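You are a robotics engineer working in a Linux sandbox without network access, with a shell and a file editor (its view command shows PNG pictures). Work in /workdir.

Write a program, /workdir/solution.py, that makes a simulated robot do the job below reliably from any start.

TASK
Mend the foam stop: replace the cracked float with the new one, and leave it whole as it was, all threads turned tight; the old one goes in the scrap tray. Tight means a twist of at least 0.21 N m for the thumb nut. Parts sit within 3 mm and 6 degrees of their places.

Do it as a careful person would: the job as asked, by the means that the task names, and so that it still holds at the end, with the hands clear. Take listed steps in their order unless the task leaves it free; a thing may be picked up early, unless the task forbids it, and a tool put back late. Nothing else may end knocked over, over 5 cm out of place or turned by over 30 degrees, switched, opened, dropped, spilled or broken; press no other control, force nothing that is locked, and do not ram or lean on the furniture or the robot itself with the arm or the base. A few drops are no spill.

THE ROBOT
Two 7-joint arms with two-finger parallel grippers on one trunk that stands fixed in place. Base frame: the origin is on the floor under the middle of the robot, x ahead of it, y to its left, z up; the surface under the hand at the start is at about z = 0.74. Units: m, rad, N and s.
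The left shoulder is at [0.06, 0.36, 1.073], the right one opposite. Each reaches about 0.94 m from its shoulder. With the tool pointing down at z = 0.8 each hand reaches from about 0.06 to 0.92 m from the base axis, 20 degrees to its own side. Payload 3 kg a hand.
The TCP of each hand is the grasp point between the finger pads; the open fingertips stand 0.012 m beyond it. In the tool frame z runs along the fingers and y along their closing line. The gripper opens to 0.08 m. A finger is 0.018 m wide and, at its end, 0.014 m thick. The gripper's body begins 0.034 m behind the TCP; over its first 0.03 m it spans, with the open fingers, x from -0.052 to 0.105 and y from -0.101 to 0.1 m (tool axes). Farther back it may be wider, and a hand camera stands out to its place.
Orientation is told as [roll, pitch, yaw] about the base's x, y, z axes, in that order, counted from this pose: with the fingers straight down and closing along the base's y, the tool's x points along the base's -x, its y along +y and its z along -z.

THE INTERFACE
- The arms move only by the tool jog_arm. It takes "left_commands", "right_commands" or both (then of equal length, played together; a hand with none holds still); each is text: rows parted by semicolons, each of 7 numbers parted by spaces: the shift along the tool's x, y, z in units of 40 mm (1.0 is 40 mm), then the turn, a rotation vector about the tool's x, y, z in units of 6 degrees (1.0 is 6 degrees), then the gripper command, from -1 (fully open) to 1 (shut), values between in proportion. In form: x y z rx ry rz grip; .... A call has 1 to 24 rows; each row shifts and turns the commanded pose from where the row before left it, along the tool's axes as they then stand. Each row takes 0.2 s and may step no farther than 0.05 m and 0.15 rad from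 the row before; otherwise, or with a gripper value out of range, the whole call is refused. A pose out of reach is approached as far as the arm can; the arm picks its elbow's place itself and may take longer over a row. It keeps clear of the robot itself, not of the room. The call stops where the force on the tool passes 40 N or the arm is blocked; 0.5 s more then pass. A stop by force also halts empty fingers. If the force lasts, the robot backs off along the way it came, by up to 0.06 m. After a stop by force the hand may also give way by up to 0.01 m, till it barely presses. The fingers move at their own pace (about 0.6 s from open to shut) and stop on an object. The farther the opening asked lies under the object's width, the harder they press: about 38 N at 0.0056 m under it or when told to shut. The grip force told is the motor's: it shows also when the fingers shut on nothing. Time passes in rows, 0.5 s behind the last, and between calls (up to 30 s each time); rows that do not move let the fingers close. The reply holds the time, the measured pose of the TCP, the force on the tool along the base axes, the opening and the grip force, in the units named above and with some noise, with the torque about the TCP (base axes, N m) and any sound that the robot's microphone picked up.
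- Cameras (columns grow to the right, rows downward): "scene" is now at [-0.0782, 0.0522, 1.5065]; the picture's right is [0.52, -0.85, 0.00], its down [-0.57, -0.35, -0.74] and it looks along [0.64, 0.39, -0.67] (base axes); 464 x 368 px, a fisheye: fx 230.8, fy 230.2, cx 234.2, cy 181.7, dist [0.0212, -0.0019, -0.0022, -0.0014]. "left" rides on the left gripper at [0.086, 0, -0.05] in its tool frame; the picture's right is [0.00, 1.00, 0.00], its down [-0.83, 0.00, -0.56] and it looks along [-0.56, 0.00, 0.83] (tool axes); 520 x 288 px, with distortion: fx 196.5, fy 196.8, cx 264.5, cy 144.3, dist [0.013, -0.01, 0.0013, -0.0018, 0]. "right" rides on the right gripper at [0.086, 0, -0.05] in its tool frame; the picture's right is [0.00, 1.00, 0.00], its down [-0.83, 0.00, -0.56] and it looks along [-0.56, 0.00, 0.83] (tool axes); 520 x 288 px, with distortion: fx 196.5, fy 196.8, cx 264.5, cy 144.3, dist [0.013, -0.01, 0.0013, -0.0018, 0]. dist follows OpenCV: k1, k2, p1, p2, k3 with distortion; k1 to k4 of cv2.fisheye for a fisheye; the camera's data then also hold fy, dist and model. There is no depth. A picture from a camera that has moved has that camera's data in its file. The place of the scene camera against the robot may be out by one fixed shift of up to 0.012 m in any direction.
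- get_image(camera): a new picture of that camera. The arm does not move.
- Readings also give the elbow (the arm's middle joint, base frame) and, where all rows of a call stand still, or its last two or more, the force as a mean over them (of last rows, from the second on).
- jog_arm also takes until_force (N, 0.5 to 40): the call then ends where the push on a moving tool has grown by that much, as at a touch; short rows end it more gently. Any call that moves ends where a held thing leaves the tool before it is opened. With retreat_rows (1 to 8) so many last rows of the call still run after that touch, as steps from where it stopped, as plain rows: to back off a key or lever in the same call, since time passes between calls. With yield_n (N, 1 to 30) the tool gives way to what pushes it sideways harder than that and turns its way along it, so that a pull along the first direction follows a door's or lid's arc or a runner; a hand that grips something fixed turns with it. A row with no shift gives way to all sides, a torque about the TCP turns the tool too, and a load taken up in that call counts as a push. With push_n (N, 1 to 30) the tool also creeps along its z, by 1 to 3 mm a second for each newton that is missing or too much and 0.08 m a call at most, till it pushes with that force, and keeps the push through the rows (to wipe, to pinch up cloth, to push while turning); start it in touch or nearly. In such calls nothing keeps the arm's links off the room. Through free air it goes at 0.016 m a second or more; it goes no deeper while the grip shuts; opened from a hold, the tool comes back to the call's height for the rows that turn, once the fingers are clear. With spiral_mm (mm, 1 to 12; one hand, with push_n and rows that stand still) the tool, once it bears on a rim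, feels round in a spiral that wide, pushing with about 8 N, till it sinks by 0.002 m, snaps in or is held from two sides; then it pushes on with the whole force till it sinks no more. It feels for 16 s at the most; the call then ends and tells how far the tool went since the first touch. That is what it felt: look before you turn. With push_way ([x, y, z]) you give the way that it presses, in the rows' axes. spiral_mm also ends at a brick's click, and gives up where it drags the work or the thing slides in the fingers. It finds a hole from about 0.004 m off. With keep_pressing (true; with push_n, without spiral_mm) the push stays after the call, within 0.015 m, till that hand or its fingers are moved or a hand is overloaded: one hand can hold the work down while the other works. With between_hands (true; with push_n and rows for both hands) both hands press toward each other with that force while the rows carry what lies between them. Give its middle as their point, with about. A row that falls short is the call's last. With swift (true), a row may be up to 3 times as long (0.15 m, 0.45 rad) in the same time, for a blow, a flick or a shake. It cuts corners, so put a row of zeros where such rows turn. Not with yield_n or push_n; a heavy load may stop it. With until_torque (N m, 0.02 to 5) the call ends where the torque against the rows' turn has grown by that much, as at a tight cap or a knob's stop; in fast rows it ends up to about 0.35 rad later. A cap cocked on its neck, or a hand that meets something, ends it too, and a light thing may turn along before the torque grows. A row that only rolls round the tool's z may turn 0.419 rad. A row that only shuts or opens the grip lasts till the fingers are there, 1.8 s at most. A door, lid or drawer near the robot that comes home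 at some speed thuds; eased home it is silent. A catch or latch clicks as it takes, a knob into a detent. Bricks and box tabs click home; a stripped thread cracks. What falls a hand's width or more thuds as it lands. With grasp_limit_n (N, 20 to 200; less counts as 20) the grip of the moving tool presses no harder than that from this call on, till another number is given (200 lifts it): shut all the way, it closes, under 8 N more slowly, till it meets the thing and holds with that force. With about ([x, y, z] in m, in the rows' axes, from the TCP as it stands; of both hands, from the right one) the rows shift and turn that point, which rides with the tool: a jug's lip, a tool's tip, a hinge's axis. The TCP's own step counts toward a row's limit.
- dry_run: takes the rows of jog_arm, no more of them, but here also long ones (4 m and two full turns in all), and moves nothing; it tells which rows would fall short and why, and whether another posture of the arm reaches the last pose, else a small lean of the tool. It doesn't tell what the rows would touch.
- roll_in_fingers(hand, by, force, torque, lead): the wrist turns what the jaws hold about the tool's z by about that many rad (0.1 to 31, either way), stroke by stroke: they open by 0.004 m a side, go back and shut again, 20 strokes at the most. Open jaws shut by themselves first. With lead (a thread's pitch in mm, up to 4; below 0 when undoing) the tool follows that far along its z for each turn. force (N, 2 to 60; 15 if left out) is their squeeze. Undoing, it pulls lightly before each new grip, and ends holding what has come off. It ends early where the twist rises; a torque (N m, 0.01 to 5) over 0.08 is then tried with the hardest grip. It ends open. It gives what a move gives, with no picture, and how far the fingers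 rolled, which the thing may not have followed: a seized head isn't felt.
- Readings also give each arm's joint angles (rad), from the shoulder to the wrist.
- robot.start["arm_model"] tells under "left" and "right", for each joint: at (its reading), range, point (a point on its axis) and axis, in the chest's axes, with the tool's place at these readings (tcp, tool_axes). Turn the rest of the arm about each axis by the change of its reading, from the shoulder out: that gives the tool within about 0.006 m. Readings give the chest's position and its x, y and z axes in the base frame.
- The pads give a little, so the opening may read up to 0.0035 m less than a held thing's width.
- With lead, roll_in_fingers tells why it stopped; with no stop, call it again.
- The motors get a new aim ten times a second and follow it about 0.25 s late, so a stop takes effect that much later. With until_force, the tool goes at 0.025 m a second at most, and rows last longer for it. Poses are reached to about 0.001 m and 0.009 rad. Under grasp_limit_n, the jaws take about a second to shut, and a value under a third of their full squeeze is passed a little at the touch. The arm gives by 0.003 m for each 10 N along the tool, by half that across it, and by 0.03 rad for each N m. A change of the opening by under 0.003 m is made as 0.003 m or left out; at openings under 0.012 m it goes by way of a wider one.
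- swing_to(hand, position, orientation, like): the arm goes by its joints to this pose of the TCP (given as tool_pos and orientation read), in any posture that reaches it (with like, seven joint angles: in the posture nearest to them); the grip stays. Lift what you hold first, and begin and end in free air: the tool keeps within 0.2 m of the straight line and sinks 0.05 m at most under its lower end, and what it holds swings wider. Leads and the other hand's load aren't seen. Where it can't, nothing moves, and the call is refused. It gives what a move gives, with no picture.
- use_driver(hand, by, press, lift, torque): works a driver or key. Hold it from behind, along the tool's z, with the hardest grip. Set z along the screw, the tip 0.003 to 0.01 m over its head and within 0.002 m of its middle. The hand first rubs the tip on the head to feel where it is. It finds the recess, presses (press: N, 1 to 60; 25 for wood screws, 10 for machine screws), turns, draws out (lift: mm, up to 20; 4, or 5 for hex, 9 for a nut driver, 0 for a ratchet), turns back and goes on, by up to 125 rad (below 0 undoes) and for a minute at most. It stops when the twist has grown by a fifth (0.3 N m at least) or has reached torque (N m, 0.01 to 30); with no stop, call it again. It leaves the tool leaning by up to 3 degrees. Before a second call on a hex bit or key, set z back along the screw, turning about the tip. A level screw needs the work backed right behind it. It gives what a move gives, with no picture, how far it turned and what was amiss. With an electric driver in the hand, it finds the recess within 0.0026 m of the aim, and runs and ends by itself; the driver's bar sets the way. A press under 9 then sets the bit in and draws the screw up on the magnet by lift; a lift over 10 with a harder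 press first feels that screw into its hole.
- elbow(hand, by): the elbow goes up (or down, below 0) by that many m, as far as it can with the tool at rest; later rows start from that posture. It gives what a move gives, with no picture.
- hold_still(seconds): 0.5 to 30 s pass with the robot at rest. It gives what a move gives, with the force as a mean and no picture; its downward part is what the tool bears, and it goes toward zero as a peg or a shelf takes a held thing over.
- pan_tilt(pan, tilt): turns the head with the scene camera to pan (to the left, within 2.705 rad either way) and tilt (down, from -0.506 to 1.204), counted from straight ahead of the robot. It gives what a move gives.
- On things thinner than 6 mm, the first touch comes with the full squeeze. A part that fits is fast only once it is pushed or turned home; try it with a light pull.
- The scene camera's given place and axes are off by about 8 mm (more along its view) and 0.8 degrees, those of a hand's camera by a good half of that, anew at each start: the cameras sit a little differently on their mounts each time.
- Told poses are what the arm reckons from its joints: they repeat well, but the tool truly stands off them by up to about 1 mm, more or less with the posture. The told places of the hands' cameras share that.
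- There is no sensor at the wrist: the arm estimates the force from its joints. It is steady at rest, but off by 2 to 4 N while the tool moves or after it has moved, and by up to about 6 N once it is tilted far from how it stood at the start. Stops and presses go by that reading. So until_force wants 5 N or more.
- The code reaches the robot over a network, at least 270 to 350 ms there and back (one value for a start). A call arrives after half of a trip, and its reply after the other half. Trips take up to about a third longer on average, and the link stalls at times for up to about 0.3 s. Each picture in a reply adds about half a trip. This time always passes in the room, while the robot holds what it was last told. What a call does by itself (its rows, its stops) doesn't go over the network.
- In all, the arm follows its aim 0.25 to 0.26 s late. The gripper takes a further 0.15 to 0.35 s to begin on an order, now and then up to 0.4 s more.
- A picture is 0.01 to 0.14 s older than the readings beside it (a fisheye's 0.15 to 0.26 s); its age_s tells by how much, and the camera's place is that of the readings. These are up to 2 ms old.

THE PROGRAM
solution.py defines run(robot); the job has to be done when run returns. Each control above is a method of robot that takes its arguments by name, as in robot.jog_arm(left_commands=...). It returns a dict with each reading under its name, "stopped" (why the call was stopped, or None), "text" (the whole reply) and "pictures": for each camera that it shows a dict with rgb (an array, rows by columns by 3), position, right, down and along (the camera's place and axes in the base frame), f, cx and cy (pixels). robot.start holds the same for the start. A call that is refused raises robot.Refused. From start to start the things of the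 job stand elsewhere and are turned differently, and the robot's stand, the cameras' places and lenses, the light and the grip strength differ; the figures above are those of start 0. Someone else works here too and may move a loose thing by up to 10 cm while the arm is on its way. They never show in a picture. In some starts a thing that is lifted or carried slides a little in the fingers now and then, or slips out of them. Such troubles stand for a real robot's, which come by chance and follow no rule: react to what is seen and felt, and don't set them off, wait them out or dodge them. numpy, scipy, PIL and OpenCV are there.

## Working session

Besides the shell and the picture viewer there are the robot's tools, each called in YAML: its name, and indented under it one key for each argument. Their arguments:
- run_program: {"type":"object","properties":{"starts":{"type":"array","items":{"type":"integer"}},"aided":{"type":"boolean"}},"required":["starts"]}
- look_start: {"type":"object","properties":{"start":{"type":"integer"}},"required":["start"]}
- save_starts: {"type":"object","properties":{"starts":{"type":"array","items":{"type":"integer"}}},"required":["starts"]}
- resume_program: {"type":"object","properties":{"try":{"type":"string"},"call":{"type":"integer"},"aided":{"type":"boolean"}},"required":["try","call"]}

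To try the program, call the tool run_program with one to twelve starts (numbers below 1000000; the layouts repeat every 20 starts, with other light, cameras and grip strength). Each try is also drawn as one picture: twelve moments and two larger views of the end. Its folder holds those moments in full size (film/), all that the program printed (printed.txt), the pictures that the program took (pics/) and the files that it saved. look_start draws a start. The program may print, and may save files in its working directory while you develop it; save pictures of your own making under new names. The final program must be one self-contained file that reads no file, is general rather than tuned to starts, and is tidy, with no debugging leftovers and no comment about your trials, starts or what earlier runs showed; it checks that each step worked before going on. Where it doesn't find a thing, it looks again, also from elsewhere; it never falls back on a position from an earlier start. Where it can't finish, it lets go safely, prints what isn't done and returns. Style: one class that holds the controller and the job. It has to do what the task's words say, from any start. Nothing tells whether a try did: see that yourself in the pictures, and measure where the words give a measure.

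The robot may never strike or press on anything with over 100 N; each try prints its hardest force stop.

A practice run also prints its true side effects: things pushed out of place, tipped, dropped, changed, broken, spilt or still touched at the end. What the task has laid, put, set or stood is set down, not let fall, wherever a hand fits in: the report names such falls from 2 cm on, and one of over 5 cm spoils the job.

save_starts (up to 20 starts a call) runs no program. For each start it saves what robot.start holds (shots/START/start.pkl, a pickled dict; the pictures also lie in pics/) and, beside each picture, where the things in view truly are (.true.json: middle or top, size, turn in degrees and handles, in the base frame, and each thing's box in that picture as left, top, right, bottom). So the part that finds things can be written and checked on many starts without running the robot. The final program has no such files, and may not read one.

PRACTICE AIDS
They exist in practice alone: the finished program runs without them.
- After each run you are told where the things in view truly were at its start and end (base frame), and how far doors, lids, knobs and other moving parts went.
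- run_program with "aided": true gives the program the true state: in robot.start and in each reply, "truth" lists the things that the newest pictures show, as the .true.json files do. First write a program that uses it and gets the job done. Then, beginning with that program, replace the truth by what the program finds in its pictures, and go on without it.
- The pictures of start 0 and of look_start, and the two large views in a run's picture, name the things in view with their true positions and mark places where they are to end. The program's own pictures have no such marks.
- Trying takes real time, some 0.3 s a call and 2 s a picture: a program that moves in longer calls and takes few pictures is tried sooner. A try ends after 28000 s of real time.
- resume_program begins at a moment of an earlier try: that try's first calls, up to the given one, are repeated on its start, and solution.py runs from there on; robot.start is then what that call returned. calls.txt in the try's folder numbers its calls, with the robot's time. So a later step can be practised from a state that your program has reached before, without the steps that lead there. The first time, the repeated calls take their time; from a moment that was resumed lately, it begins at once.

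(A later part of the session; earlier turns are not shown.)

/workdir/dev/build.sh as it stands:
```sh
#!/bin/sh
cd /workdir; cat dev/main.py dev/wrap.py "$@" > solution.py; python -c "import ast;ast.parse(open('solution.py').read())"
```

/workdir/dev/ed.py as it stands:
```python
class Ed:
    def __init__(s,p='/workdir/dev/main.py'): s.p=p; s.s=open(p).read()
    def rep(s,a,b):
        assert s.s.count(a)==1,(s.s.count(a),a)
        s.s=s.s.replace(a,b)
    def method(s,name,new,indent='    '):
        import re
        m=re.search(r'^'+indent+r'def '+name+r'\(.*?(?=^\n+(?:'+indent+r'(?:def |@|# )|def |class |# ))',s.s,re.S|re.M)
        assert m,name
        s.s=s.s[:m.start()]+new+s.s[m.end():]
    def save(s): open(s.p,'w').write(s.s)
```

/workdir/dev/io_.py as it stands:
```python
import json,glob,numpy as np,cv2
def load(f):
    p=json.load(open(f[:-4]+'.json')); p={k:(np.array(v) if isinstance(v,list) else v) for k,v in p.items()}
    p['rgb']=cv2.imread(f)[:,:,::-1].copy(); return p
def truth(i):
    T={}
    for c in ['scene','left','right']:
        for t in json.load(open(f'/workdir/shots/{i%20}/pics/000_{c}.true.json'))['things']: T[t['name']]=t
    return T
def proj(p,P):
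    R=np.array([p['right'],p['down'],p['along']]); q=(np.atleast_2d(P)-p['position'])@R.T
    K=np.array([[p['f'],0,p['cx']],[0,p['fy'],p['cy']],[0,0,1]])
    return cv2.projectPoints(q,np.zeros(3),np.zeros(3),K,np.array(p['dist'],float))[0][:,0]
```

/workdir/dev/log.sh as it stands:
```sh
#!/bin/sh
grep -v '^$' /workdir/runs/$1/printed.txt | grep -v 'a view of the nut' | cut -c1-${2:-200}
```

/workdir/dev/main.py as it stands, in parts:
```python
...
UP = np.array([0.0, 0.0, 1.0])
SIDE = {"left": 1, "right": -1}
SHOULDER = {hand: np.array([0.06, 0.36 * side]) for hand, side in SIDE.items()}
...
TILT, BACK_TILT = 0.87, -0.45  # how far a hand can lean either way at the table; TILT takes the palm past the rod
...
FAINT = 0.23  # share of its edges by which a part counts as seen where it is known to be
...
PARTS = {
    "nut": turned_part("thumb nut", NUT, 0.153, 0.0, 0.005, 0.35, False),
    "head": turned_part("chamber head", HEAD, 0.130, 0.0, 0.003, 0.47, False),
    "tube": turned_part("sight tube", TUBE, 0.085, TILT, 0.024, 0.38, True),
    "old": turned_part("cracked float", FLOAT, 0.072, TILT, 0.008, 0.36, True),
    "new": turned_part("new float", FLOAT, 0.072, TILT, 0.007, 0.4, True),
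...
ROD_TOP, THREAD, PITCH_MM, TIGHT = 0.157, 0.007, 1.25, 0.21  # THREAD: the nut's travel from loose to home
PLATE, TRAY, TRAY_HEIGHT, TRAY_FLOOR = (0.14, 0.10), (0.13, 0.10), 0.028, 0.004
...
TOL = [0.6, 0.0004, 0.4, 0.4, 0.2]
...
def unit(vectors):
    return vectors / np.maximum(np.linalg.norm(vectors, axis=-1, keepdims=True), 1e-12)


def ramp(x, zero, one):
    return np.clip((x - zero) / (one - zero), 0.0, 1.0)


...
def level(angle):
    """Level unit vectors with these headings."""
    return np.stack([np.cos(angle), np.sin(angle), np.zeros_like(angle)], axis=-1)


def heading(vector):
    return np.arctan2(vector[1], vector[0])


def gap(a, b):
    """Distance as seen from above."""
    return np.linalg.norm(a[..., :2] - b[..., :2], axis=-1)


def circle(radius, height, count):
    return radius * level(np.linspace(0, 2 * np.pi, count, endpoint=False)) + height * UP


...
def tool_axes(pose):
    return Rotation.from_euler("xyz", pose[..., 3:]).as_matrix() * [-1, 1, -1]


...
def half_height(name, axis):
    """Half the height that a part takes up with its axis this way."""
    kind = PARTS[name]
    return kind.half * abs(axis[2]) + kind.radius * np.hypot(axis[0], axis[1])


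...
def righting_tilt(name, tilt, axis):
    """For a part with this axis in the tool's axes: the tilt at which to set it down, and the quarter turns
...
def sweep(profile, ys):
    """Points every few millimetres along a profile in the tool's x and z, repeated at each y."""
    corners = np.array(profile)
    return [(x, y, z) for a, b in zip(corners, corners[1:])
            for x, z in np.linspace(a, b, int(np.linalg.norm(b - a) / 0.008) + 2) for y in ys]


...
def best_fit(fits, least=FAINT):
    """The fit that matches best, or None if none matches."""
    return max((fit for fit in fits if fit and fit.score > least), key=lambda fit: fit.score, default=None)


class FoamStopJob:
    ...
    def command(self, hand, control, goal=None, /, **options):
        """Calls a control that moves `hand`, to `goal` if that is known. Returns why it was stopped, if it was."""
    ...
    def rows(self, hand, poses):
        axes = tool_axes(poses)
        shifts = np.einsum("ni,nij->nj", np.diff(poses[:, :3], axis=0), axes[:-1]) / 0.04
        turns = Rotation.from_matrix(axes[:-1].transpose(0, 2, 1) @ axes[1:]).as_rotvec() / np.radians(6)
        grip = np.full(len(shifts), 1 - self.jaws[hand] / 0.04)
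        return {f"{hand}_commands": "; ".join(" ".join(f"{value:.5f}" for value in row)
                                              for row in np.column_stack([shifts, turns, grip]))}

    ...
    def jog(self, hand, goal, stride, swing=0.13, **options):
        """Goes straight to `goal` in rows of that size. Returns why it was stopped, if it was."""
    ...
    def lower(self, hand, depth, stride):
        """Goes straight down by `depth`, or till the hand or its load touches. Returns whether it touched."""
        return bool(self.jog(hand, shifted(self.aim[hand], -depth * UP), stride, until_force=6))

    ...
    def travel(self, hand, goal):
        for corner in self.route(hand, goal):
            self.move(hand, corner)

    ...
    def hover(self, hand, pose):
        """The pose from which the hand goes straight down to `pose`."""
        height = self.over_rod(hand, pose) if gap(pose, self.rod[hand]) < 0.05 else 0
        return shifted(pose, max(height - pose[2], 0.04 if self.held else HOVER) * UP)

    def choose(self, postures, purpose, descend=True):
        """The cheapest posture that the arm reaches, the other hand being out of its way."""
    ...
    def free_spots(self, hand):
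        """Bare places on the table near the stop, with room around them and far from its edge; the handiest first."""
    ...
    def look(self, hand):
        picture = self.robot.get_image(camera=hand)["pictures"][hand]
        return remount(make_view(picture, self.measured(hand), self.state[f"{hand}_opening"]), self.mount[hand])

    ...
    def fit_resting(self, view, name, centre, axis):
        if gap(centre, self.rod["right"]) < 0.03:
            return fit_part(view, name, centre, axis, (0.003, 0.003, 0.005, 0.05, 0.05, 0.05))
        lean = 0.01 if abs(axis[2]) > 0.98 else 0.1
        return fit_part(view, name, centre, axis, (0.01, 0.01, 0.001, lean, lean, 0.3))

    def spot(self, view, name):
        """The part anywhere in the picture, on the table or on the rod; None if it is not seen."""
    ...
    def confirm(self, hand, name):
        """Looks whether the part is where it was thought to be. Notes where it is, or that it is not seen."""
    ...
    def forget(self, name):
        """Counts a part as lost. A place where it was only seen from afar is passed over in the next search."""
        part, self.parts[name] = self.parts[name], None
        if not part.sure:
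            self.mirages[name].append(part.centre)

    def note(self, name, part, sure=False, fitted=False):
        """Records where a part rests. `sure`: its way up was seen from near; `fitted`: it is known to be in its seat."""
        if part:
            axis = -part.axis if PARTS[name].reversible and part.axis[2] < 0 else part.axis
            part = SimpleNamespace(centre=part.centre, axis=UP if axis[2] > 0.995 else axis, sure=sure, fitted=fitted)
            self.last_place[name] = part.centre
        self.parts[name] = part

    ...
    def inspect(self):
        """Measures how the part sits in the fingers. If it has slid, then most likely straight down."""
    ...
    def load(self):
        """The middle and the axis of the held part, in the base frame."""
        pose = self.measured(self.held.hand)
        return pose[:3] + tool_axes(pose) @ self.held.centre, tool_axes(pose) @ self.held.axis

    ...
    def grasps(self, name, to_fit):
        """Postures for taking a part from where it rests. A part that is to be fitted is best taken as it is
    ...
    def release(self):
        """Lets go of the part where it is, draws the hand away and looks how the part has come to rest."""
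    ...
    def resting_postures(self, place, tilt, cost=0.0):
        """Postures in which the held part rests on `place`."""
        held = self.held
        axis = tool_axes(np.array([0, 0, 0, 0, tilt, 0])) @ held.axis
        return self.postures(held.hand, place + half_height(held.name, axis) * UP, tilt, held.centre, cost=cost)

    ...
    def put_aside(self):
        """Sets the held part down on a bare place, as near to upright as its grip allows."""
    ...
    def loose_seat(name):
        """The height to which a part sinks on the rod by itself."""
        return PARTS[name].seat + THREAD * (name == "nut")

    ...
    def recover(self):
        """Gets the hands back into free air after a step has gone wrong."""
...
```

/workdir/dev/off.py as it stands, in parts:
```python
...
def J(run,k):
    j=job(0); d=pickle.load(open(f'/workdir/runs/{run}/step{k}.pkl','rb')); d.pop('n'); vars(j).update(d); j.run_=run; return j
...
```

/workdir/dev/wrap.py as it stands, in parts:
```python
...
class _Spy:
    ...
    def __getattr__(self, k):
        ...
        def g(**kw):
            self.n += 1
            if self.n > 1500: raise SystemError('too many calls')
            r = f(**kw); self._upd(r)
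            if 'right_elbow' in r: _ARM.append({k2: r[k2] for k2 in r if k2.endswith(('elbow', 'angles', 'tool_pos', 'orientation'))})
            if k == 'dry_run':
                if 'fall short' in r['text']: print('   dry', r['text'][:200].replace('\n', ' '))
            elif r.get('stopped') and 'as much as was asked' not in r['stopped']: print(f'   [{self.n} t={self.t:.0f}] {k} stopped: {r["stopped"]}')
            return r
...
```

View /workdir/pics/a.png

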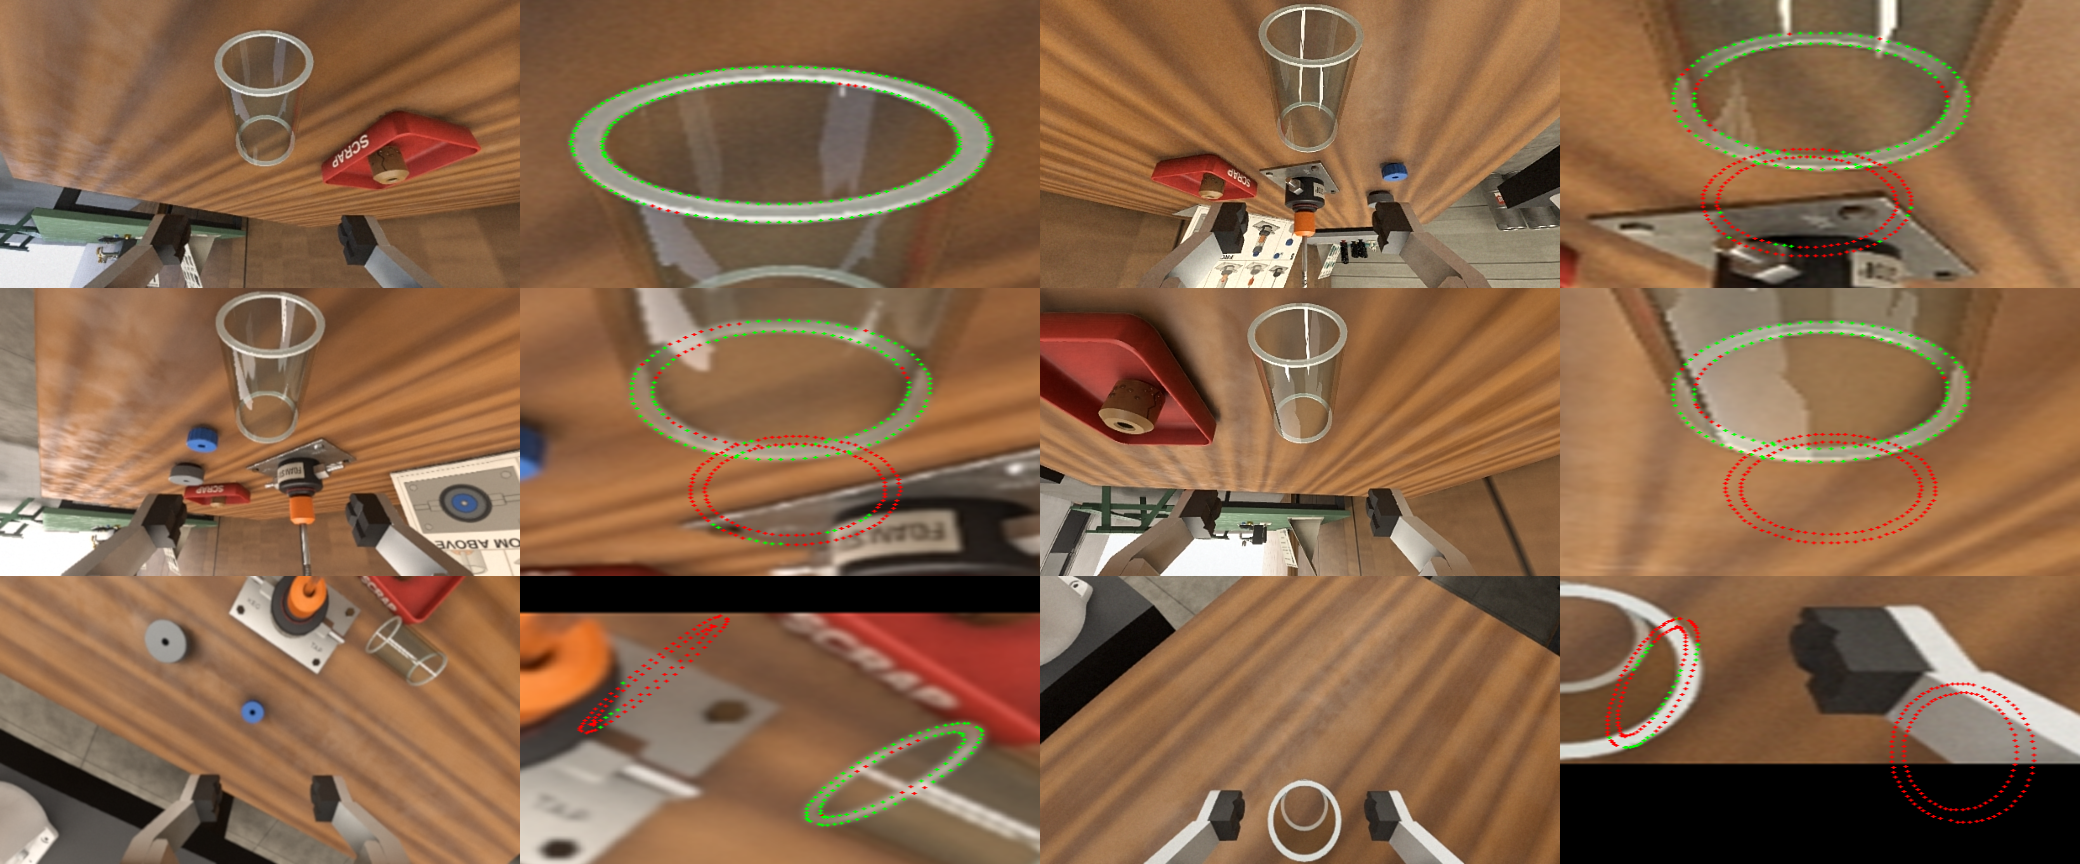

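```bash
cd /workdir/dev; cat > e5.py <<'E'
from ed import Ed
e=Ed()
e.rep('''length=np.clip(np.linalg.norm(strokes, axis=1), 1e-3, 5))''','''length=np.where(seen, np.clip(np.linalg.norm(strokes, axis=1), 0.01, 5), 2))''')
e.rep("TOL = [0.6, 0.0004, 0.4, 0.4, 0.2]\n","")
e.rep('''    matched = clear * np.exp(-0.5 * ((miss + slopes @ move) / np.hypot(TOL[0], TOL[1] * scale)) ** 2)
    sides = np.maximum(circle(1, 0, 8)[:, :2] @ across.T, 0) ** 8 * length * np.where(outline, 1, TOL[2])
    shares = sides @ matched / (sides.sum(axis=1) + 1e-9)
    return x, np.sort(shares)[:7].mean(), length @ (matched - np.where(outline, TOL[3], TOL[4])) / scale
''','''    matched = clear * np.exp(-0.5 * ((miss + slopes @ move) / np.hypot(0.6, 0.0004 * scale)) ** 2)
    expected = np.where(outline, 1, 0.5)
    sides = np.maximum(circle(1, 0, 8)[:, :2] @ across.T, 0) ** 8 * length * expected
    shares = sides @ matched / (sides.sum(axis=1) + 1e-9)
    return x, np.sort(shares)[:7].mean(), length @ (matched - 0.4 * expected) / scale
''')
e.method('best_fit','''def best_fit(fits, least=FAINT):
    """Of the fits that match at least that well, the one with the most evidence; None if there is none."""
    return max((fit for fit in fits if fit and fit.score > least), key=lambda fit: fit.evidence, default=None)
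''',indent='')
e.rep('TUBE, 0.085, TILT, 0.024, 0.38, True)','TUBE, 0.085, TILT, 0.024, 0.46, True)')
e.rep('0.130, 0.0, 0.003, 0.47, False)','0.130, 0.0, 0.003, 0.45, False)')
e.rep('TILT, 0.008, 0.36, True)','TILT, 0.008, 0.4, True)')
e.rep('TILT, 0.007, 0.4, True)','TILT, 0.007, 0.35, True)')
e.method('righting_tilt','''def gripped(axis):
    """The axis, in the tool's axes, into which closing fingers turn a part: along their line or across it."""
    return unit(axis * ([0, 1, 0] if abs(axis[1]) > 0.7 else [1, 0, 1]))


def lean(name, axis, tilts):
    """How far from upright a part is that has this axis in a tool of those tilts."""
    up = np.sin(tilts) * axis[0] - np.cos(tilts) * axis[2]
    return np.arccos(np.clip(np.abs(up) if PARTS[name].reversible else up, -1, 1))


def resting_tilt(name, axis):
    """For a part with this axis in the tool's axes: the tilt at which it is set down most nearly upright,
    and the quarter turns that it then still lacks, plus the angle by which it has to settle."""
    tilts = np.linspace(BACK_TILT, TILT, 133)
    leans = lean(name, axis, tilts)
    quarters = np.round(leans / (np.pi / 2))
    settle = np.abs(leans - quarters * np.pi / 2)
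    lack = quarters + settle + 3 * (settle > 0.4) + 0.001 * np.abs(tilts)
    return tilts[lack.argmin()], lack.min()
''',indent='')
e.rep('''    palm = sweep([(-0.032, -0.044), (-0.02, -0.034), (0.02, -0.034), (0.032, -0.044)], np.linspace(-0.101, 0.101, 17))
''','''    half = [(0.02, -0.034), (0.032, -0.044), (0.032, -0.095)]
    palm = sweep([(-x, z) for x, z in half[::-1]] + half, np.linspace(-0.101, 0.101, 15))
''')
e.method('confirm','''    def confirm(self, hand, name):
        """Looks whether the part is where, and which way up, it was thought to be. Notes what is seen."""
        view, kind, part = self.look(hand), PARTS[name], self.parts[name]
        signs = (1,) if kind.reversible or gap(part.centre, self.rod[hand]) < 0.03 else (1, -1)
        found = best_fit((self.fit_resting(view, name, part.centre, sign * part.axis) for sign in signs),
                         FAINT if part.sure else kind.plain - 0.05)
        if not (found and found.score > 0.5 and found.axis[2] > 0.98 and part.sure):
            found = best_fit([found, self.spot(view, name)])
        if not found:
            self.forget(name)
            raise RuntimeError(f"the {kind.label} is not seen where it was")
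        self.note(name, found, sure=gap(found.centre, view.eye) < 0.15)
''')
e.rep('''`sure`: its way up was seen from near;''','''`sure`: it was seen from near;''')
e.method('grasps','''    def grasps(self, name, to_fit):
        """Postures for taking a part from where it rests. A part that is to be fitted is best taken as it is
        fitted; failing that, so that it can be set down upright, or nearer to that, or at least elsewhere."""
        kind, part = PARTS[name], self.parts[name]
        tilts = [kind.tilt] if gap(part.centre, self.rod["right"]) < 0.015 else [0, TILT / 2, TILT, BACK_TILT]
        floor = max(part.centre[2] - half_height(name, part.axis), self.table)
        standing = abs(part.axis[2]) > 0.95
        yaws = [0] if standing else heading(part.axis) + np.arange(0, 4, 1 if kind.half < 0.03 else 2) * np.pi / 2
        goal = self.tray.centre if name == "old" else self.rod["right"]
        postures = []
        for hand, tilt, yaw in product(SIDE, tilts, yaws):
            self.jaws[hand] = min(2 * kind.radius + (0.02 if standing else 0.03), 0.08)
            axis = gripped(part.axis @ tool_axes(np.array([0, 0, 0, 0, tilt, yaw])))
            point = part.centre + kind.rise * np.clip(-2.5 * axis[2], -1, 1) * part.axis
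            point[2] = max(point[2], floor + (0.019 if tilt else 0.015))
            if part.fitted:
                point[:2] = self.rod[hand][:2]
            cost = ((gap(goal, SHOULDER[hand]) - 0.5) / 0.33) ** 4 + 0.3 * (hand == "left")
            if part.axis[2] > 0.95:
                cost += 5 * (tilt != kind.tilt) if to_fit else abs(tilt)
            else:
                cost += 5 * abs(axis[1]) + (0 if name == "old" else 8 * resting_tilt(name, axis)[1])
            for skew in [0] if standing else [0, -0.2, 0.2, -0.4, 0.4]:
                postures += self.postures(hand, point, tilt, yaws=None if standing else [yaw + skew],
                                          cost=cost + 5 * abs(skew))
        return postures
''')
e.rep('from functools import cache\n','from functools import cache\nfrom itertools import product\n')
e.rep('''            if np.linalg.norm(part.centre - planned.centre) < 0.005 and part.axis @ planned.axis > 0.99:
''','''            alike = abs(part.axis @ planned.axis) if kind.reversible else part.axis @ planned.axis
            if np.linalg.norm(part.centre - planned.centre) < 0.005 and alike > 0.985:
''')
e.rep('''            expected = self.parts[name].centre
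            self.confirm(hand, name)
            offset = (self.parts[name].centre - expected) * [1, 1, 0]
            if np.linalg.norm(offset) > 0.005:
                raise RuntimeError(f"the {kind.label} has moved")
''','''            self.confirm(hand, name)
            offset = (self.parts[name].centre - part.centre) * [1, 1, 0]
            if np.linalg.norm(offset) > 0.005 or not same_way(name, self.parts[name].axis, part.axis):
                raise RuntimeError(f"the {kind.label} does not rest as it seemed to")
''')
e.rep('''            alike = abs(part.axis @ planned.axis) if kind.reversible else part.axis @ planned.axis
            if np.linalg.norm(part.centre - planned.centre) < 0.005 and alike > 0.985:
''','''            if np.linalg.norm(part.centre - planned.centre) < 0.005 and same_way(name, part.axis, planned.axis):
''')
e.rep('''def resting_axes(name):''','''def same_way(name, axis, other):
    return (abs(axis @ other) if PARTS[name].reversible else axis @ other) > 0.96


def resting_axes(name):''')
e.rep('''        width, axis = self.state[f"{hand}_opening"], part.axis @ tool_axes(pose)
        endwise = abs(axis[1]) > 0.7
        if abs(width + 0.001 - 2 * (kind.half if endwise else kind.radius)) > 0.005:
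            raise RuntimeError(f"the fingers have not got the {kind.label}")
        self.held = SimpleNamespace(hand=hand, name=name, width=width, centre=centre,
                                    axis=unit(axis * ([0, 1, 0] if endwise else [1, 0, 1])))
''','''        width, axis = self.state[f"{hand}_opening"], gripped(part.axis @ tool_axes(pose))
        if abs(width + 0.001 - 2 * (kind.half if axis[1] else kind.radius)) > 0.005:
            raise RuntimeError(f"the fingers have not got the {kind.label}")
        self.held = SimpleNamespace(hand=hand, name=name, width=width, centre=centre, axis=axis)
''')
e.rep('''        upright = (abs(axis[2]) if PARTS[name].reversible else axis[2]) > 0.96
''','''        upright = same_way(name, axis, UP)
''')
e.rep('''        tilt, _ = righting_tilt(held.name, self.aim[held.hand][4], held.axis)
        postures = [posture for cost, spot''','''        tilt, _ = resting_tilt(held.name, held.axis)
        postures = [posture for cost, spot''')
e.rep('''        tilt, _ = righting_tilt(held.name, self.aim[held.hand][4], held.axis)
        postures = [posture for lean in (0, 0.2) for x in (0, -0.02, 0.02) for posture in self.resting_postures(
            tray.centre + tray.axes @ [x, 0, TRAY_FLOOR], tilt - lean, 20 * abs(x) + 2 * lean)]
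''','''        tilt, _ = resting_tilt(held.name, held.axis)
        postures = [posture for less, x in product((0, 0.2), (0, -0.02, 0.02)) for posture in self.resting_postures(
            tray.centre + tray.axes @ [x, 0, TRAY_FLOOR], tilt - less, 20 * abs(x) + 2 * less)]
''')
e.method('put_on_rod','''    def fitting_tilt(self):
        """The tilt at which the held part goes upright onto the rod; None if its grip does not allow that."""
        tilts = PARTS[self.held.name].tilt + np.linspace(-0.1, 0.1, 41)
        leans = lean(self.held.name, self.held.axis, tilts)
        return tilts[leans.argmin()] if leans.min() < 0.02 else None

    def put_on_rod(self):
        """Lowers the held part over the rod into its seat, feeling for the way in where it bears on a rim.
        A part that is held amiss, or does not go on, is set aside to be taken afresh."""
        held = self.held
        if self.fitting_tilt() is None:
            return self.put_aside()
        seat = self.rod[held.hand] + self.loose_seat(held.name) * UP
        hand, pose = self.choose(self.postures(held.hand, seat, self.fitting_tilt(), held.centre), "the rod")
        self.travel(hand, self.hover(hand, pose))
        self.inspect()
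        if self.fitting_tilt() is None:
            return self.put_aside()
        pose[4] = self.fitting_tilt()
        pose[:3] = seat - tool_axes(pose) @ held.centre
        self.jog(hand, self.hover(hand, pose), 0.01)
        for feel in (False, False, True, False, True, False):
            if feel:
                self.command(hand, "jog_arm", **self.rows(hand, np.array([self.aim[hand]] * 3)), push_n=8, spiral_mm=4,
                             push_way=[float(value) for value in -tool_axes(self.aim[hand])[2]])
            else:
                self.lower(hand, self.load()[0][2] - seat[2] + 0.005, 0.003)
            self.inspect()
            if self.load()[0][2] < seat[2] + 0.0033:
                return self.release()
        print(f"The {PARTS[held.name].label} does not go onto its seat; it is taken afresh.")
        self.recover()
        return self.put_aside()
''')
e.rep('''        for _ in range(5):
            if self.command(hand, "roll_in_fingers", hand=hand, by=31, force=15, lead=PITCH_MM, torque=0.3):
                break
''','''        if not any(self.command(hand, "roll_in_fingers", hand=hand, by=31, force=15, lead=PITCH_MM, torque=0.3)
                   for _ in range(5)):
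            raise TimeoutError("the thumb nut does not take its thread")
''')
e.rep('''troubles = (RuntimeError, LookupError, self.robot.Refused)''','''troubles = (RuntimeError, LookupError, TimeoutError, self.robot.Refused)''')
e.rep('''        raise RuntimeError("a step has gone wrong too often")''','''        raise TimeoutError("a step has gone wrong too often")''')
e.rep('''        """Bare places on the table near the stop, with room around them and far from its edge; the handiest first."""''',
'''        """Bare places on the table near the stop, with room around them, far from its edge and off the ways along
        which parts are carried to and from the rod; the handiest first."""''')
e.rep('''        cost = (4 * gap(spots, self.rod[hand]) + ((gap(spots, SHOULDER[hand]) - 0.52) / 0.2) ** 2
                + 3 * ramp(room, 0.1, 0.04) ** 2 + 3 * ramp(apart, 0.11, 0.04) ** 2 + 3 * ramp(edge, 0.25, 0.05) ** 2)
''','''        ways = np.vstack([np.linspace(self.rod[hand], thing.centre, 12)
                          for thing in (self.tray, *self.parts.values()) if thing])
        cost = (4 * gap(spots, self.rod[hand]) + ((gap(spots, SHOULDER[hand]) - 0.52) / 0.2) ** 2
                + 3 * ramp(room, 0.1, 0.04) ** 2 + 3 * ramp(apart, 0.11, 0.04) ** 2 + 3 * ramp(edge, 0.25, 0.05) ** 2
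                + ramp(gap(spots[:, None], ways).min(axis=1), 0.08, 0.03))
''')
e.save()
E
python e5.py; grep -n "righting_tilt" *.py | head; python t13.py '01[69]_*'
```

```text
e5.py:23:e.method('righting_tilt','''def gripped(axis):
e5.py:127:e.rep('''        tilt, _ = righting_tilt(held.name, self.aim[held.hand][4], held.axis)
e5.py:130:e.rep('''        tilt, _ = righting_tilt(held.name, self.aim[held.hand][4], held.axis)
main_016b.py:114:def righting_tilt(name, tilt, axis):
main_016b.py:808:                        cost += 5 * abs(axis[1]) + 8 * (name != "old" and righting_tilt(name, tilt, axis)[1] is None)
main_016b.py:913:        tilt, _ = righting_tilt(held.name, self.aim[held.hand][4], held.axis)
main_016b.py:925:        upright, _ = righting_tilt(held.name, self.aim[held.hand][4], held.axis)
main_016b.py:940:        tilt, quarters = righting_tilt(held.name, self.aim[held.hand][4], held.axis)
main_016b.py:947:        pose[4], _ = righting_tilt(held.name, tilt, held.axis)
main_019.py:114:def righting_tilt(name, tilt, axis):
head  held        n= 72 score pct0/10/50 [0.29 0.37 0.49] xy rms 1.2 max 2.1 z mean -1.2 sd 0.7 [('62', 56), ('43', 54), ('42', 17)]
head  rod_near    n= 11 score pct0/10/50 [0.74 0.74 0.77] xy rms 1.1 max 1.6 z mean -0.9 sd 0.6 [('46', 61), ('49', 47), ('44', 51)]
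head  table_far   n=102 score pct0/10/50 [0.21 0.51 0.74] xy rms 2.1 max 4.2 z mean -0.3 sd 0.3 [('61', 33), ('45', 26), ('43', 28)]
head  table_grip  n= 13 score pct0/10/50 [0.42 0.47 0.64] xy rms 1.2 max 2.1 z mean -1.4 sd 0.5 [('52', 43), ('64', 45), ('48', 51)]
head  table_near  n= 39 score pct0/10/50 [0.08 0.53 0.75] xy rms 1.4 max 2.8 z mean -0.7 sd 0.6 [('64', 23), ('64', 31), ('64', 34)]
new   held        n= 39 score pct0/10/50 [0.13 0.6  0.68] xy rms 1.2 max 3.3 z mean -1.3 sd 0.4 [('44', 36), ('62', 36), ('40', 34)]
new   rod_far     n= 13 score pct0/10/50 [0.62 0.66 0.69] xy rms 0.7 max 1.2 z mean 0.9 sd 0.8 [('62', 37), ('51', 35), ('47', 35)]
new   table_far   n= 61 score pct0/10/50 [0.   0.44 0.67] xy rms 1.6 max 4.1 z mean -0.3 sd 0.3 [('60', 26), ('40', 23), ('47', 19)]
new   table_grip  n= 16 score pct0/10/50 [0.67 0.67 0.87] xy rms 1.2 max 1.9 z mean -1.2 sd 0.3 [('52', 31), ('65', 29), ('62', 33)]
new   table_near  n= 17 score pct0/10/50 [0.58 0.68 0.75] xy rms 0.9 max 2.0 z mean -0.4 sd 0.3 [('50', 30), ('62', 32), ('47', 30)]
nut   held        n= 86 score pct0/10/50 [0.27 0.4  0.6 ] xy rms 1.1 max 2.7 z mean -0.9 sd 0.9 [('50', 14), ('46', 14), ('50', 13)]
nut   rod_near    n= 23 score pct0/10/50 [0.61 0.79 0.86] xy rms 0.9 max 1.3 z mean -0.4 sd 0.9 [('44', 57), ('43', 62), ('48', 64)]
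nut   table_far   n=154 score pct0/10/50 [0.2  0.65 0.85] xy rms 2.1 max 6.7 z mean -0.3 sd 0.2 [('64', 48), ('64', 21), ('49', 35)]
nut   table_grip  n= 11 score pct0/10/50 [0.35 0.61 0.73] xy rms 1.4 max 2.5 z mean -0.4 sd 0.6 [('50', 49), ('40', 51), ('52', 49)]
nut   table_near  n= 38 score pct0/10/50 [0.48 0.76 0.83] xy rms 1.5 max 3.2 z mean -0.3 sd 0.4 [('47', 49), ('64', 28), ('50', 37)]
old   held        n= 65 score pct0/10/50 [0.49 0.56 0.68] xy rms 1.1 max 2.3 z mean -1.6 sd 0.6 [('52', 26), ('48', 25), ('50', 27)]
old   rod_far     n=  4 score pct0/10/50 [0.61 0.62 0.67] xy rms 0.9 max 1.4 z mean -0.4 sd 0.1 [('45', 28), ('45', 25), ('45', 27)]
old   rod_grip    n=  2 score pct0/10/50 [0.53 0.54 0.56] xy rms 0.8 max 1.0 z mean -2.1 sd 0.1 [('45', 29), ('45', 26)]
old   table_far   n= 92 score pct0/10/50 [0.22 0.62 0.73] xy rms 1.7 max 4.3 z mean -0.3 sd 0.3 [('47', 55), ('47', 41), ('42', 96)]
old   table_grip  n=  1 score pct0/10/50 [0.34 0.34 0.34] xy rms 1.7 max 1.7 z mean -1.0 sd 0.0 [('64', 23)]
old   table_near  n= 18 score pct0/10/50 [0.38 0.61 0.71] xy rms 1.3 max 2.3 z mean -0.5 sd 0.3 [('64', 22), ('52', 28), ('65', 26)]
tube  held        n= 83 score pct0/10/50 [0.44 0.47 0.65] xy rms 1.0 max 2.0 z mean -0.5 sd 0.6 [('52', 20), ('50', 39), ('51', 40)]
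tube  rod_far     n= 11 score pct0/10/50 [0.5  0.54 0.6 ] xy rms 1.0 max 1.7 z mean 0.4 sd 0.8 [('51', 41), ('52', 41), ('65', 54)]
tube  rod_near    n=  2 score pct0/10/50 [0.48 0.48 0.51] xy rms 1.0 max 1.3 z mean 0.6 sd 0.9 [('64', 43), ('50', 41)]
tube  table_far   n= 40 score pct0/10/50 [0.5  0.62 0.78] xy rms 1.5 max 3.4 z mean -0.1 sd 0.2 [('61', 21), ('61', 24), ('49', 29)]
tube  table_grip  n= 14 score pct0/10/50 [0.66 0.66 0.79] xy rms 1.0 max 1.7 z mean -0.4 sd 0.5 [('52', 37), ('50', 37), ('51', 37)]
tube  table_near  n= 39 score pct0/10/50 [0.45 0.73 0.79] xy rms 1.0 max 2.1 z mean 0.0 sd 0.4 [('61', 34), ('64', 28), ('65', 49)]
```

```bash
cd /workdir/dev; cat > t34.py <<'E'
from off import *
rng=np.random.default_rng(1)
for run in ('016_start44','016_start49'):
  for name in ('new','tube','head','nut'):
    j=J(run,6)
    for axis in (UP,-UP,level(0.3),level(1.7),level(-2.4)):
        if PARTS[name].reversible and axis[2]<0: continue
        place=j.free_spots('right')[rng.integers(8)][1]
        j.note(name,SimpleNamespace(centre=place+half_height(name,axis)*UP,axis=axis),sure=True)
        t=time.time(); P=sorted(j.grasps(name,True),key=lambda p:p[0]); t=time.time()-t
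        cost,hand,pose=P[0]; a=gripped(axis@tool_axes(pose)); tilt,lack=resting_tilt(name,a)
        print(name,axis.round(2),len(P),'%.2f'%cost,hand,(pose[:3]-j.parts[name].centre).round(3),pose[4:].round(2),'-> tilt %.2f lack %.2f'%(tilt,lack),'%.2fs'%t)
        j.parts[name]=None
E
python t34.py
```

```text
new [0. 0. 1.] 151 0.29 right [0.    0.    0.007] [0.87 0.64] -> tilt 0.87 lack 0.00 0.35s
new [0.96 0.3  0.  ] 142 2.44 right [0.007 0.002 0.002] [0.87 0.3 ] -> tilt -0.45 lack 0.25 0.41s
new [-0.13  0.99  0.  ] 160 2.14 right [ 0.001 -0.007  0.002] [-0.45  1.7 ] -> tilt 0.87 lack 0.25 0.39s
new [-0.74 -0.68  0.  ] 124 3.47 right [-0.005 -0.005  0.002] [-0.45  0.74] -> tilt 0.87 lack 0.25 0.40s
tube [0. 0. 1.] 168 0.11 right [0.    0.    0.024] [0.87 1.98] -> tilt 0.87 lack 0.00 0.32s
tube [0.96 0.3  0.  ] 75 2.82 right [-0.023 -0.007  0.   ] [-0.45  0.3 ] -> tilt 0.87 lack 0.25 0.21s
tube [-0.13  0.99  0.  ] 74 2.29 right [ 0.003 -0.024  0.   ] [-0.45  1.7 ] -> tilt 0.87 lack 0.25 0.21s
tube [-0.74 -0.68  0.  ] 64 2.66 right [-0.018 -0.016  0.   ] [-0.45  0.74] -> tilt 0.87 lack 0.25 0.21s
head [0. 0. 1.] 146 0.11 right [0.    0.    0.003] [0.   1.98] -> tilt 0.00 lack 0.00 0.34s
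head [-0. -0. -1.] 150 10.22 right [0.    0.    0.006] [0.87 2.94] -> tilt -0.45 lack 1.25 0.34s
head [0.96 0.3  0.  ] 146 2.73 right [0.003 0.001 0.   ] [-0.45  3.44] -> tilt 0.87 lack 0.25 0.41s
head [-0.13  0.99  0.  ] 144 3.24 left [-0.     0.003  0.   ] [-0.45 -1.44] -> tilt 0.87 lack 0.25 0.40s
head [-0.74 -0.68  0.  ] 144 2.48 left [-0.002 -0.002  0.   ] [ 0.87 -2.4 ] -> tilt -0.45 lack 0.25 0.40s
nut [0. 0. 1.] 161 0.11 right [0.    0.    0.005] [0.   1.94] -> tilt 0.00 lack 0.00 0.33s
nut [-0. -0. -1.] 146 10.12 right [0.    0.    0.009] [-0.45  1.98] -> tilt 0.87 lack 1.25 0.32s
nut [0.96 0.3  0.  ] 118 4.66 right [0.005 0.001 0.003] [-0.45  3.04] -> tilt 0.87 lack 0.25 0.40s
nut [-0.13  0.99  0.  ] 100 5.28 right [-0.001  0.005  0.003] [-0.45 -1.04] -> tilt 0.87 lack 0.25 0.40s
nut [-0.74 -0.68  0.  ] 132 3.24 right [-0.004 -0.003  0.003] [-0.45  0.74] -> tilt 0.87 lack 0.25 0.41s
new [0. 0. 1.] 158 0.32 right [0.    0.    0.007] [0.87 1.78] -> tilt 0.87 lack 0.00 0.37s
new [0.96 0.3  0.  ] 148 2.74 right [0.007 0.002 0.002] [0.87 0.3 ] -> tilt -0.45 lack 0.25 0.45s
new [-0.13  0.99  0.  ] 142 2.56 right [-0.001  0.007  0.002] [0.87 1.7 ] -> tilt -0.45 lack 0.25 0.45s
new [-0.74 -0.68  0.  ] 138 2.48 left [-0.005 -0.005  0.002] [ 0.87 -2.4 ] -> tilt -0.45 lack 0.25 0.46s
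tube [0. 0. 1.] 168 0.18 right [0.    0.    0.024] [0.87 0.63] -> tilt 0.87 lack 0.00 0.35s
tube [0.96 0.3  0.  ] 70 3.51 left [0.023 0.007 0.   ] [-0.45 -2.84] -> tilt 0.87 lack 0.25 0.23s
tube [-0.13  0.99  0.  ] 65 2.38 right [ 0.003 -0.024  0.   ] [-0.45  1.7 ] -> tilt 0.87 lack 0.25 0.23s
tube [-0.74 -0.68  0.  ] 74 3.34 left [0.018 0.016 0.   ] [-0.45 -2.4 ] -> tilt 0.87 lack 0.25 0.22s
head [0. 0. 1.] 161 0.13 right [0.    0.    0.003] [0.   0.18] -> tilt 0.00 lack 0.00 0.36s
head [-0. -0. -1.] 157 10.26 right [0.    0.    0.006] [0.87 1.2 ] -> tilt -0.45 lack 1.25 0.35s
head [0.96 0.3  0.  ] 144 5.26 right [0.003 0.001 0.   ] [-0.45  3.04] -> tilt 0.87 lack 0.25 0.45s
head [-0.13  0.99  0.  ] 138 3.28 left [-0.     0.003  0.   ] [-0.45 -1.44] -> tilt 0.87 lack 0.25 0.45s
head [-0.74 -0.68  0.  ] 142 2.32 right [-0.002 -0.002  0.   ] [-0.45  0.74] -> tilt 0.87 lack 0.25 0.46s
nut [0. 0. 1.] 161 0.13 right [0.    0.    0.005] [0.   0.18] -> tilt 0.00 lack 0.00 0.37s
nut [-0. -0. -1.] 164 10.20 right [0.    0.    0.009] [-0.45  0.93] -> tilt 0.87 lack 1.25 0.35s
nut [0.96 0.3  0.  ] 149 3.07 right [0.005 0.001 0.003] [0.87 0.3 ] -> tilt -0.45 lack 0.25 0.47s
nut [-0.13  0.99  0.  ] 155 2.39 right [-0.001  0.005  0.003] [0.87 1.7 ] -> tilt -0.45 lack 0.25 0.47s
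nut [-0.74 -0.68  0.  ] 151 2.20 right [-0.004 -0.003  0.003] [-0.45  0.74] -> tilt 0.87 lack 0.25 0.46s
```

```bash
cd /workdir/dev; sed -i 's/self.n > 1500/self.n > 750/' wrap.py; ./build.sh dev/fault2.py
```

```text
(no output)
```

run_program:
  starts: [66,68,70,71]
  aided: true

```text
start 66: the program ran to its end; ended at 1220 s after 497 calls; force stops 0; side effects: none; picture: runs/021_start66/film.png
truly, at the start (base frame, m): new float middle [0.427, 0.257, 0.759], turned -119.0 degrees; sight tube middle [0.525, 0.15, 0.825], turned -90.0 degrees; chamber head middle [0.525, 0.15, 0.87], turned -90.0 degrees; thumb nut middle [0.525, 0.15, 0.893], turned -90.0 degrees; cracked float middle [0.525, 0.15, 0.812], turned -90.0 degrees; fob scrap top [0.561, -0.041, 0.744], turned -64.0 degrees; scrap tray middle [0.561, -0.041, 0.754], turned -64.0 degrees
truly, at the end (base frame, m): new float middle [0.524, 0.151, 0.812], turned 26.0 degrees; sight tube middle [0.525, 0.151, 0.825], turned -76.0 degrees; chamber head middle [0.525, 0.151, 0.87], turned -61.0 degrees; thumb nut middle [0.525, 0.15, 0.893], turned 36.0 degrees; cracked float middle [0.555, -0.041, 0.763], turned -90.0 degrees; fob scrap top [0.562, -0.04, 0.744], turned -64.0 degrees

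start 68: the program ran to its end; ended at 1034 s after 386 calls; force stops 0; side effects: none; picture: runs/021_start68/film.png
truly, at the start (base frame, m): new float middle [0.514, 0.033, 0.759], turned 84.0 degrees; sight tube middle [0.625, 0.1, 0.825], turned -90.0 degrees; chamber head middle [0.625, 0.1, 0.87], turned -90.0 degrees; thumb nut middle [0.625, 0.1, 0.893], turned -90.0 degrees; cracked float middle [0.625, 0.1, 0.812], turned -90.0 degrees; fob scrap top [0.695, -0.059, 0.744], turned -78.0 degrees; scrap tray middle [0.695, -0.059, 0.754], turned -78.0 degrees; leaflet middle [0.88, 0.264, 0.873], turned -90.0 degrees
truly, at the end (base frame, m): new float middle [0.625, 0.101, 0.812], turned 25.0 degrees; sight tube middle [0.625, 0.1, 0.825], turned -68.0 degrees; chamber head middle [0.625, 0.099, 0.87], turned -120.0 degrees; thumb nut middle [0.625, 0.1, 0.893], turned 134.0 degrees; cracked float middle [0.69, -0.061, 0.763], turned -89.0 degrees; fob scrap top [0.696, -0.059, 0.744], turned -78.0 degrees

start 70: the program ran to its end; ended at 963 s after 363 calls; force stops 0; side effects: none; picture: runs/021_start70/film.png
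truly, at the start (base frame, m): new float middle [0.675, 0.224, 0.759], turned 122.0 degrees; sight tube middle [0.575, 0.05, 0.825], turned -90.0 degrees; chamber head middle [0.575, 0.05, 0.87], turned -90.0 degrees; thumb nut middle [0.575, 0.05, 0.893], turned -90.0 degrees; cracked float middle [0.575, 0.05, 0.812], turned -90.0 degrees; fob scrap top [0.577, -0.184, 0.744], turned -124.0 degrees
truly, at the end (base frame, m): new float middle [0.575, 0.049, 0.812], turned 134.0 degrees; sight tube middle [0.574, 0.05, 0.825], turned -141.0 degrees; chamber head middle [0.574, 0.051, 0.87], turned -89.0 degrees; thumb nut middle [0.575, 0.05, 0.893], turned -127.0 degrees; cracked float middle [0.571, -0.18, 0.763], turned -110.0 degrees; fob scrap top [0.577, -0.184, 0.744], turned -124.0 degrees

start 71: the program ran to its end; ended at 1116 s after 426 calls; force stops 0; side effects: none; picture: runs/021_start71/film.png
truly, at the start (base frame, m): new float middle [0.655, 0.216, 0.759], turned -23.0 degrees; sight tube middle [0.575, 0.1, 0.825], turned -90.0 degrees; chamber head middle [0.575, 0.1, 0.87], turned -90.0 degrees; thumb nut middle [0.575, 0.1, 0.893], turned -90.0 degrees; cracked float middle [0.575, 0.1, 0.812], turned -90.0 degrees; fob scrap top [0.675, -0.062, 0.744], turned -82.0 degrees; scrap tray middle [0.675, -0.062, 0.754], turned -82.0 degrees
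truly, at the end (base frame, m):
```

```bash
cd /workdir/dev; for s in 66 68 70 71; do echo "#### $s"; ./log.sh 021_start$s 170 | grep -E 'PLAN|FAULT|Trying|Stopped|mended|nip_up|afresh|Trace|Error|=== step|While|clear' ; done
```

```text
#### 66
=== step 1 at call 0
=== step 2 at call 46
=== step 3 at call 68
=== step 4 at call 87
=== step 5 at call 104
=== step 6 at call 130
PLAN {8, 9, 6, 7}
FAULT lay new at [ 0.4598 -0.1825  0.7648 -0.0004 -0.4495  2.0095]
Trying again: the new float has slipped out of the fingers.
Trying again: the new float has slipped out of the fingers.
=== step 7 at call 219
FAULT lay tube at [ 0.4101 -0.0446  0.7825 -0.001  -0.4495  2.3554]
Trying again: the sight tube has slipped out of the fingers.
=== step 8 at call 287
FAULT lay head at [0.3891 0.0797 0.7796 0.0011 1.15   2.4923]
Trying again: the chamber head has slipped out of the fingers.
=== step 9 at call 331
FAULT lay nut at [ 0.3904  0.0309  0.7795  0.0061  1.1514 -2.077 ]
Trying again: the thumb nut has slipped out of the fingers.
Trying again: the thumb nut is not seen where it was.
Trying again: the thumb nut has slipped out of the fingers.
=== step 10 at call 474
[492 t=1211]   nip_up right: 0.590
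The foam stop is mended, and the cracked float lies in the scrap tray.
[494 t=1212] clear_hands 
#### 68
=== step 1 at call 0
=== step 2 at call 46
=== step 3 at call 68
=== step 4 at call 85
=== step 5 at call 102
=== step 6 at call 132
PLAN {8, 9, 6}
FAULT lay new at [ 0.5413 -0.1621  0.7658 -0.0015 -0.4485  1.7167]
Trying again: the new float has slipped out of the fingers.
=== step 7 at call 198
=== step 8 at call 219
FAULT lay head at [ 0.543   0.3478  0.8091 -0.002   1.148  -0.808 ]
Trying again: the chamber head has slipped out of the fingers.
Trying again: the chamber head is not seen where it was.
=== step 9 at call 277
FAULT lay nut at [ 0.4557  0.1141  0.7974  0.      1.3515 -1.597 ]
Trying again: the thumb nut has slipped out of the fingers.
=== step 10 at call 361
[382 t=1026]   nip_up left: 0.597
The foam stop is mended, and the cracked float lies in the scrap tray.
[384 t=1028] clear_hands 
#### 70
=== step 1 at call 0
=== step 2 at call 46
=== step 3 at call 66
=== step 4 at call 83
=== step 5 at call 100
=== step 6 at call 126
PLAN {8, 9, 7}
=== step 7 at call 152
FAULT lay tube at [ 0.4089  0.1436  0.7841  0.0006 -0.451   2.3118]
Trying again: the sight tube has slipped out of the fingers.
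Trying again: the sight tube has slipped out of the fingers.
=== step 8 at call 215
FAULT lay head at [ 0.4123 -0.1096  0.7796 -0.005   1.149   2.1774]
Trying again: the chamber head has slipped out of the fingers.
=== step 9 at call 259
FAULT lay nut at [ 0.4311  0.0804  0.7797 -0.0004  1.1504  2.4327]
Trying again: the thumb nut has slipped out of the fingers.
=== step 10 at call 340
[358 t=954]   nip_up right: 0.213
The foam stop is mended, and the cracked float lies in the scrap tray.
[360 t=956] clear_hands 
#### 71
=== step 1 at call 0
=== step 2 at call 46
=== step 3 at call 68
=== step 4 at call 85
=== step 5 at call 104
=== step 6 at call 131
PLAN {8, 9, 6, 7}
FAULT lay new at [ 0.4163  0.1478  0.7659 -0.0006 -0.449  -1.8655]
Trying again: the new float has slipped out of the fingers.
=== step 7 at call 199
FAULT lay tube at [ 0.5048 -0.114   0.783   0.0016 -0.45    1.8568]
Trying again: the sight tube has slipped out of the fingers.
=== step 8 at call 267
FAULT lay head at [ 0.542   0.3107  0.7975 -0.0057  1.3469  0.9324]
Trying again: the chamber head has slipped out of the fingers.
=== step 9 at call 315
FAULT lay nut at [0.4113 0.0391 0.7975 0.0016 1.3485 2.1527]
Trying again: the thumb nut has slipped out of the fingers.
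=== step 10 at call 403
[422 t=1108]   nip_up right: 0.390
The foam stop is mended, and the cracked float lies in the scrap tray.
[424 t=1110] clear_hands 
```

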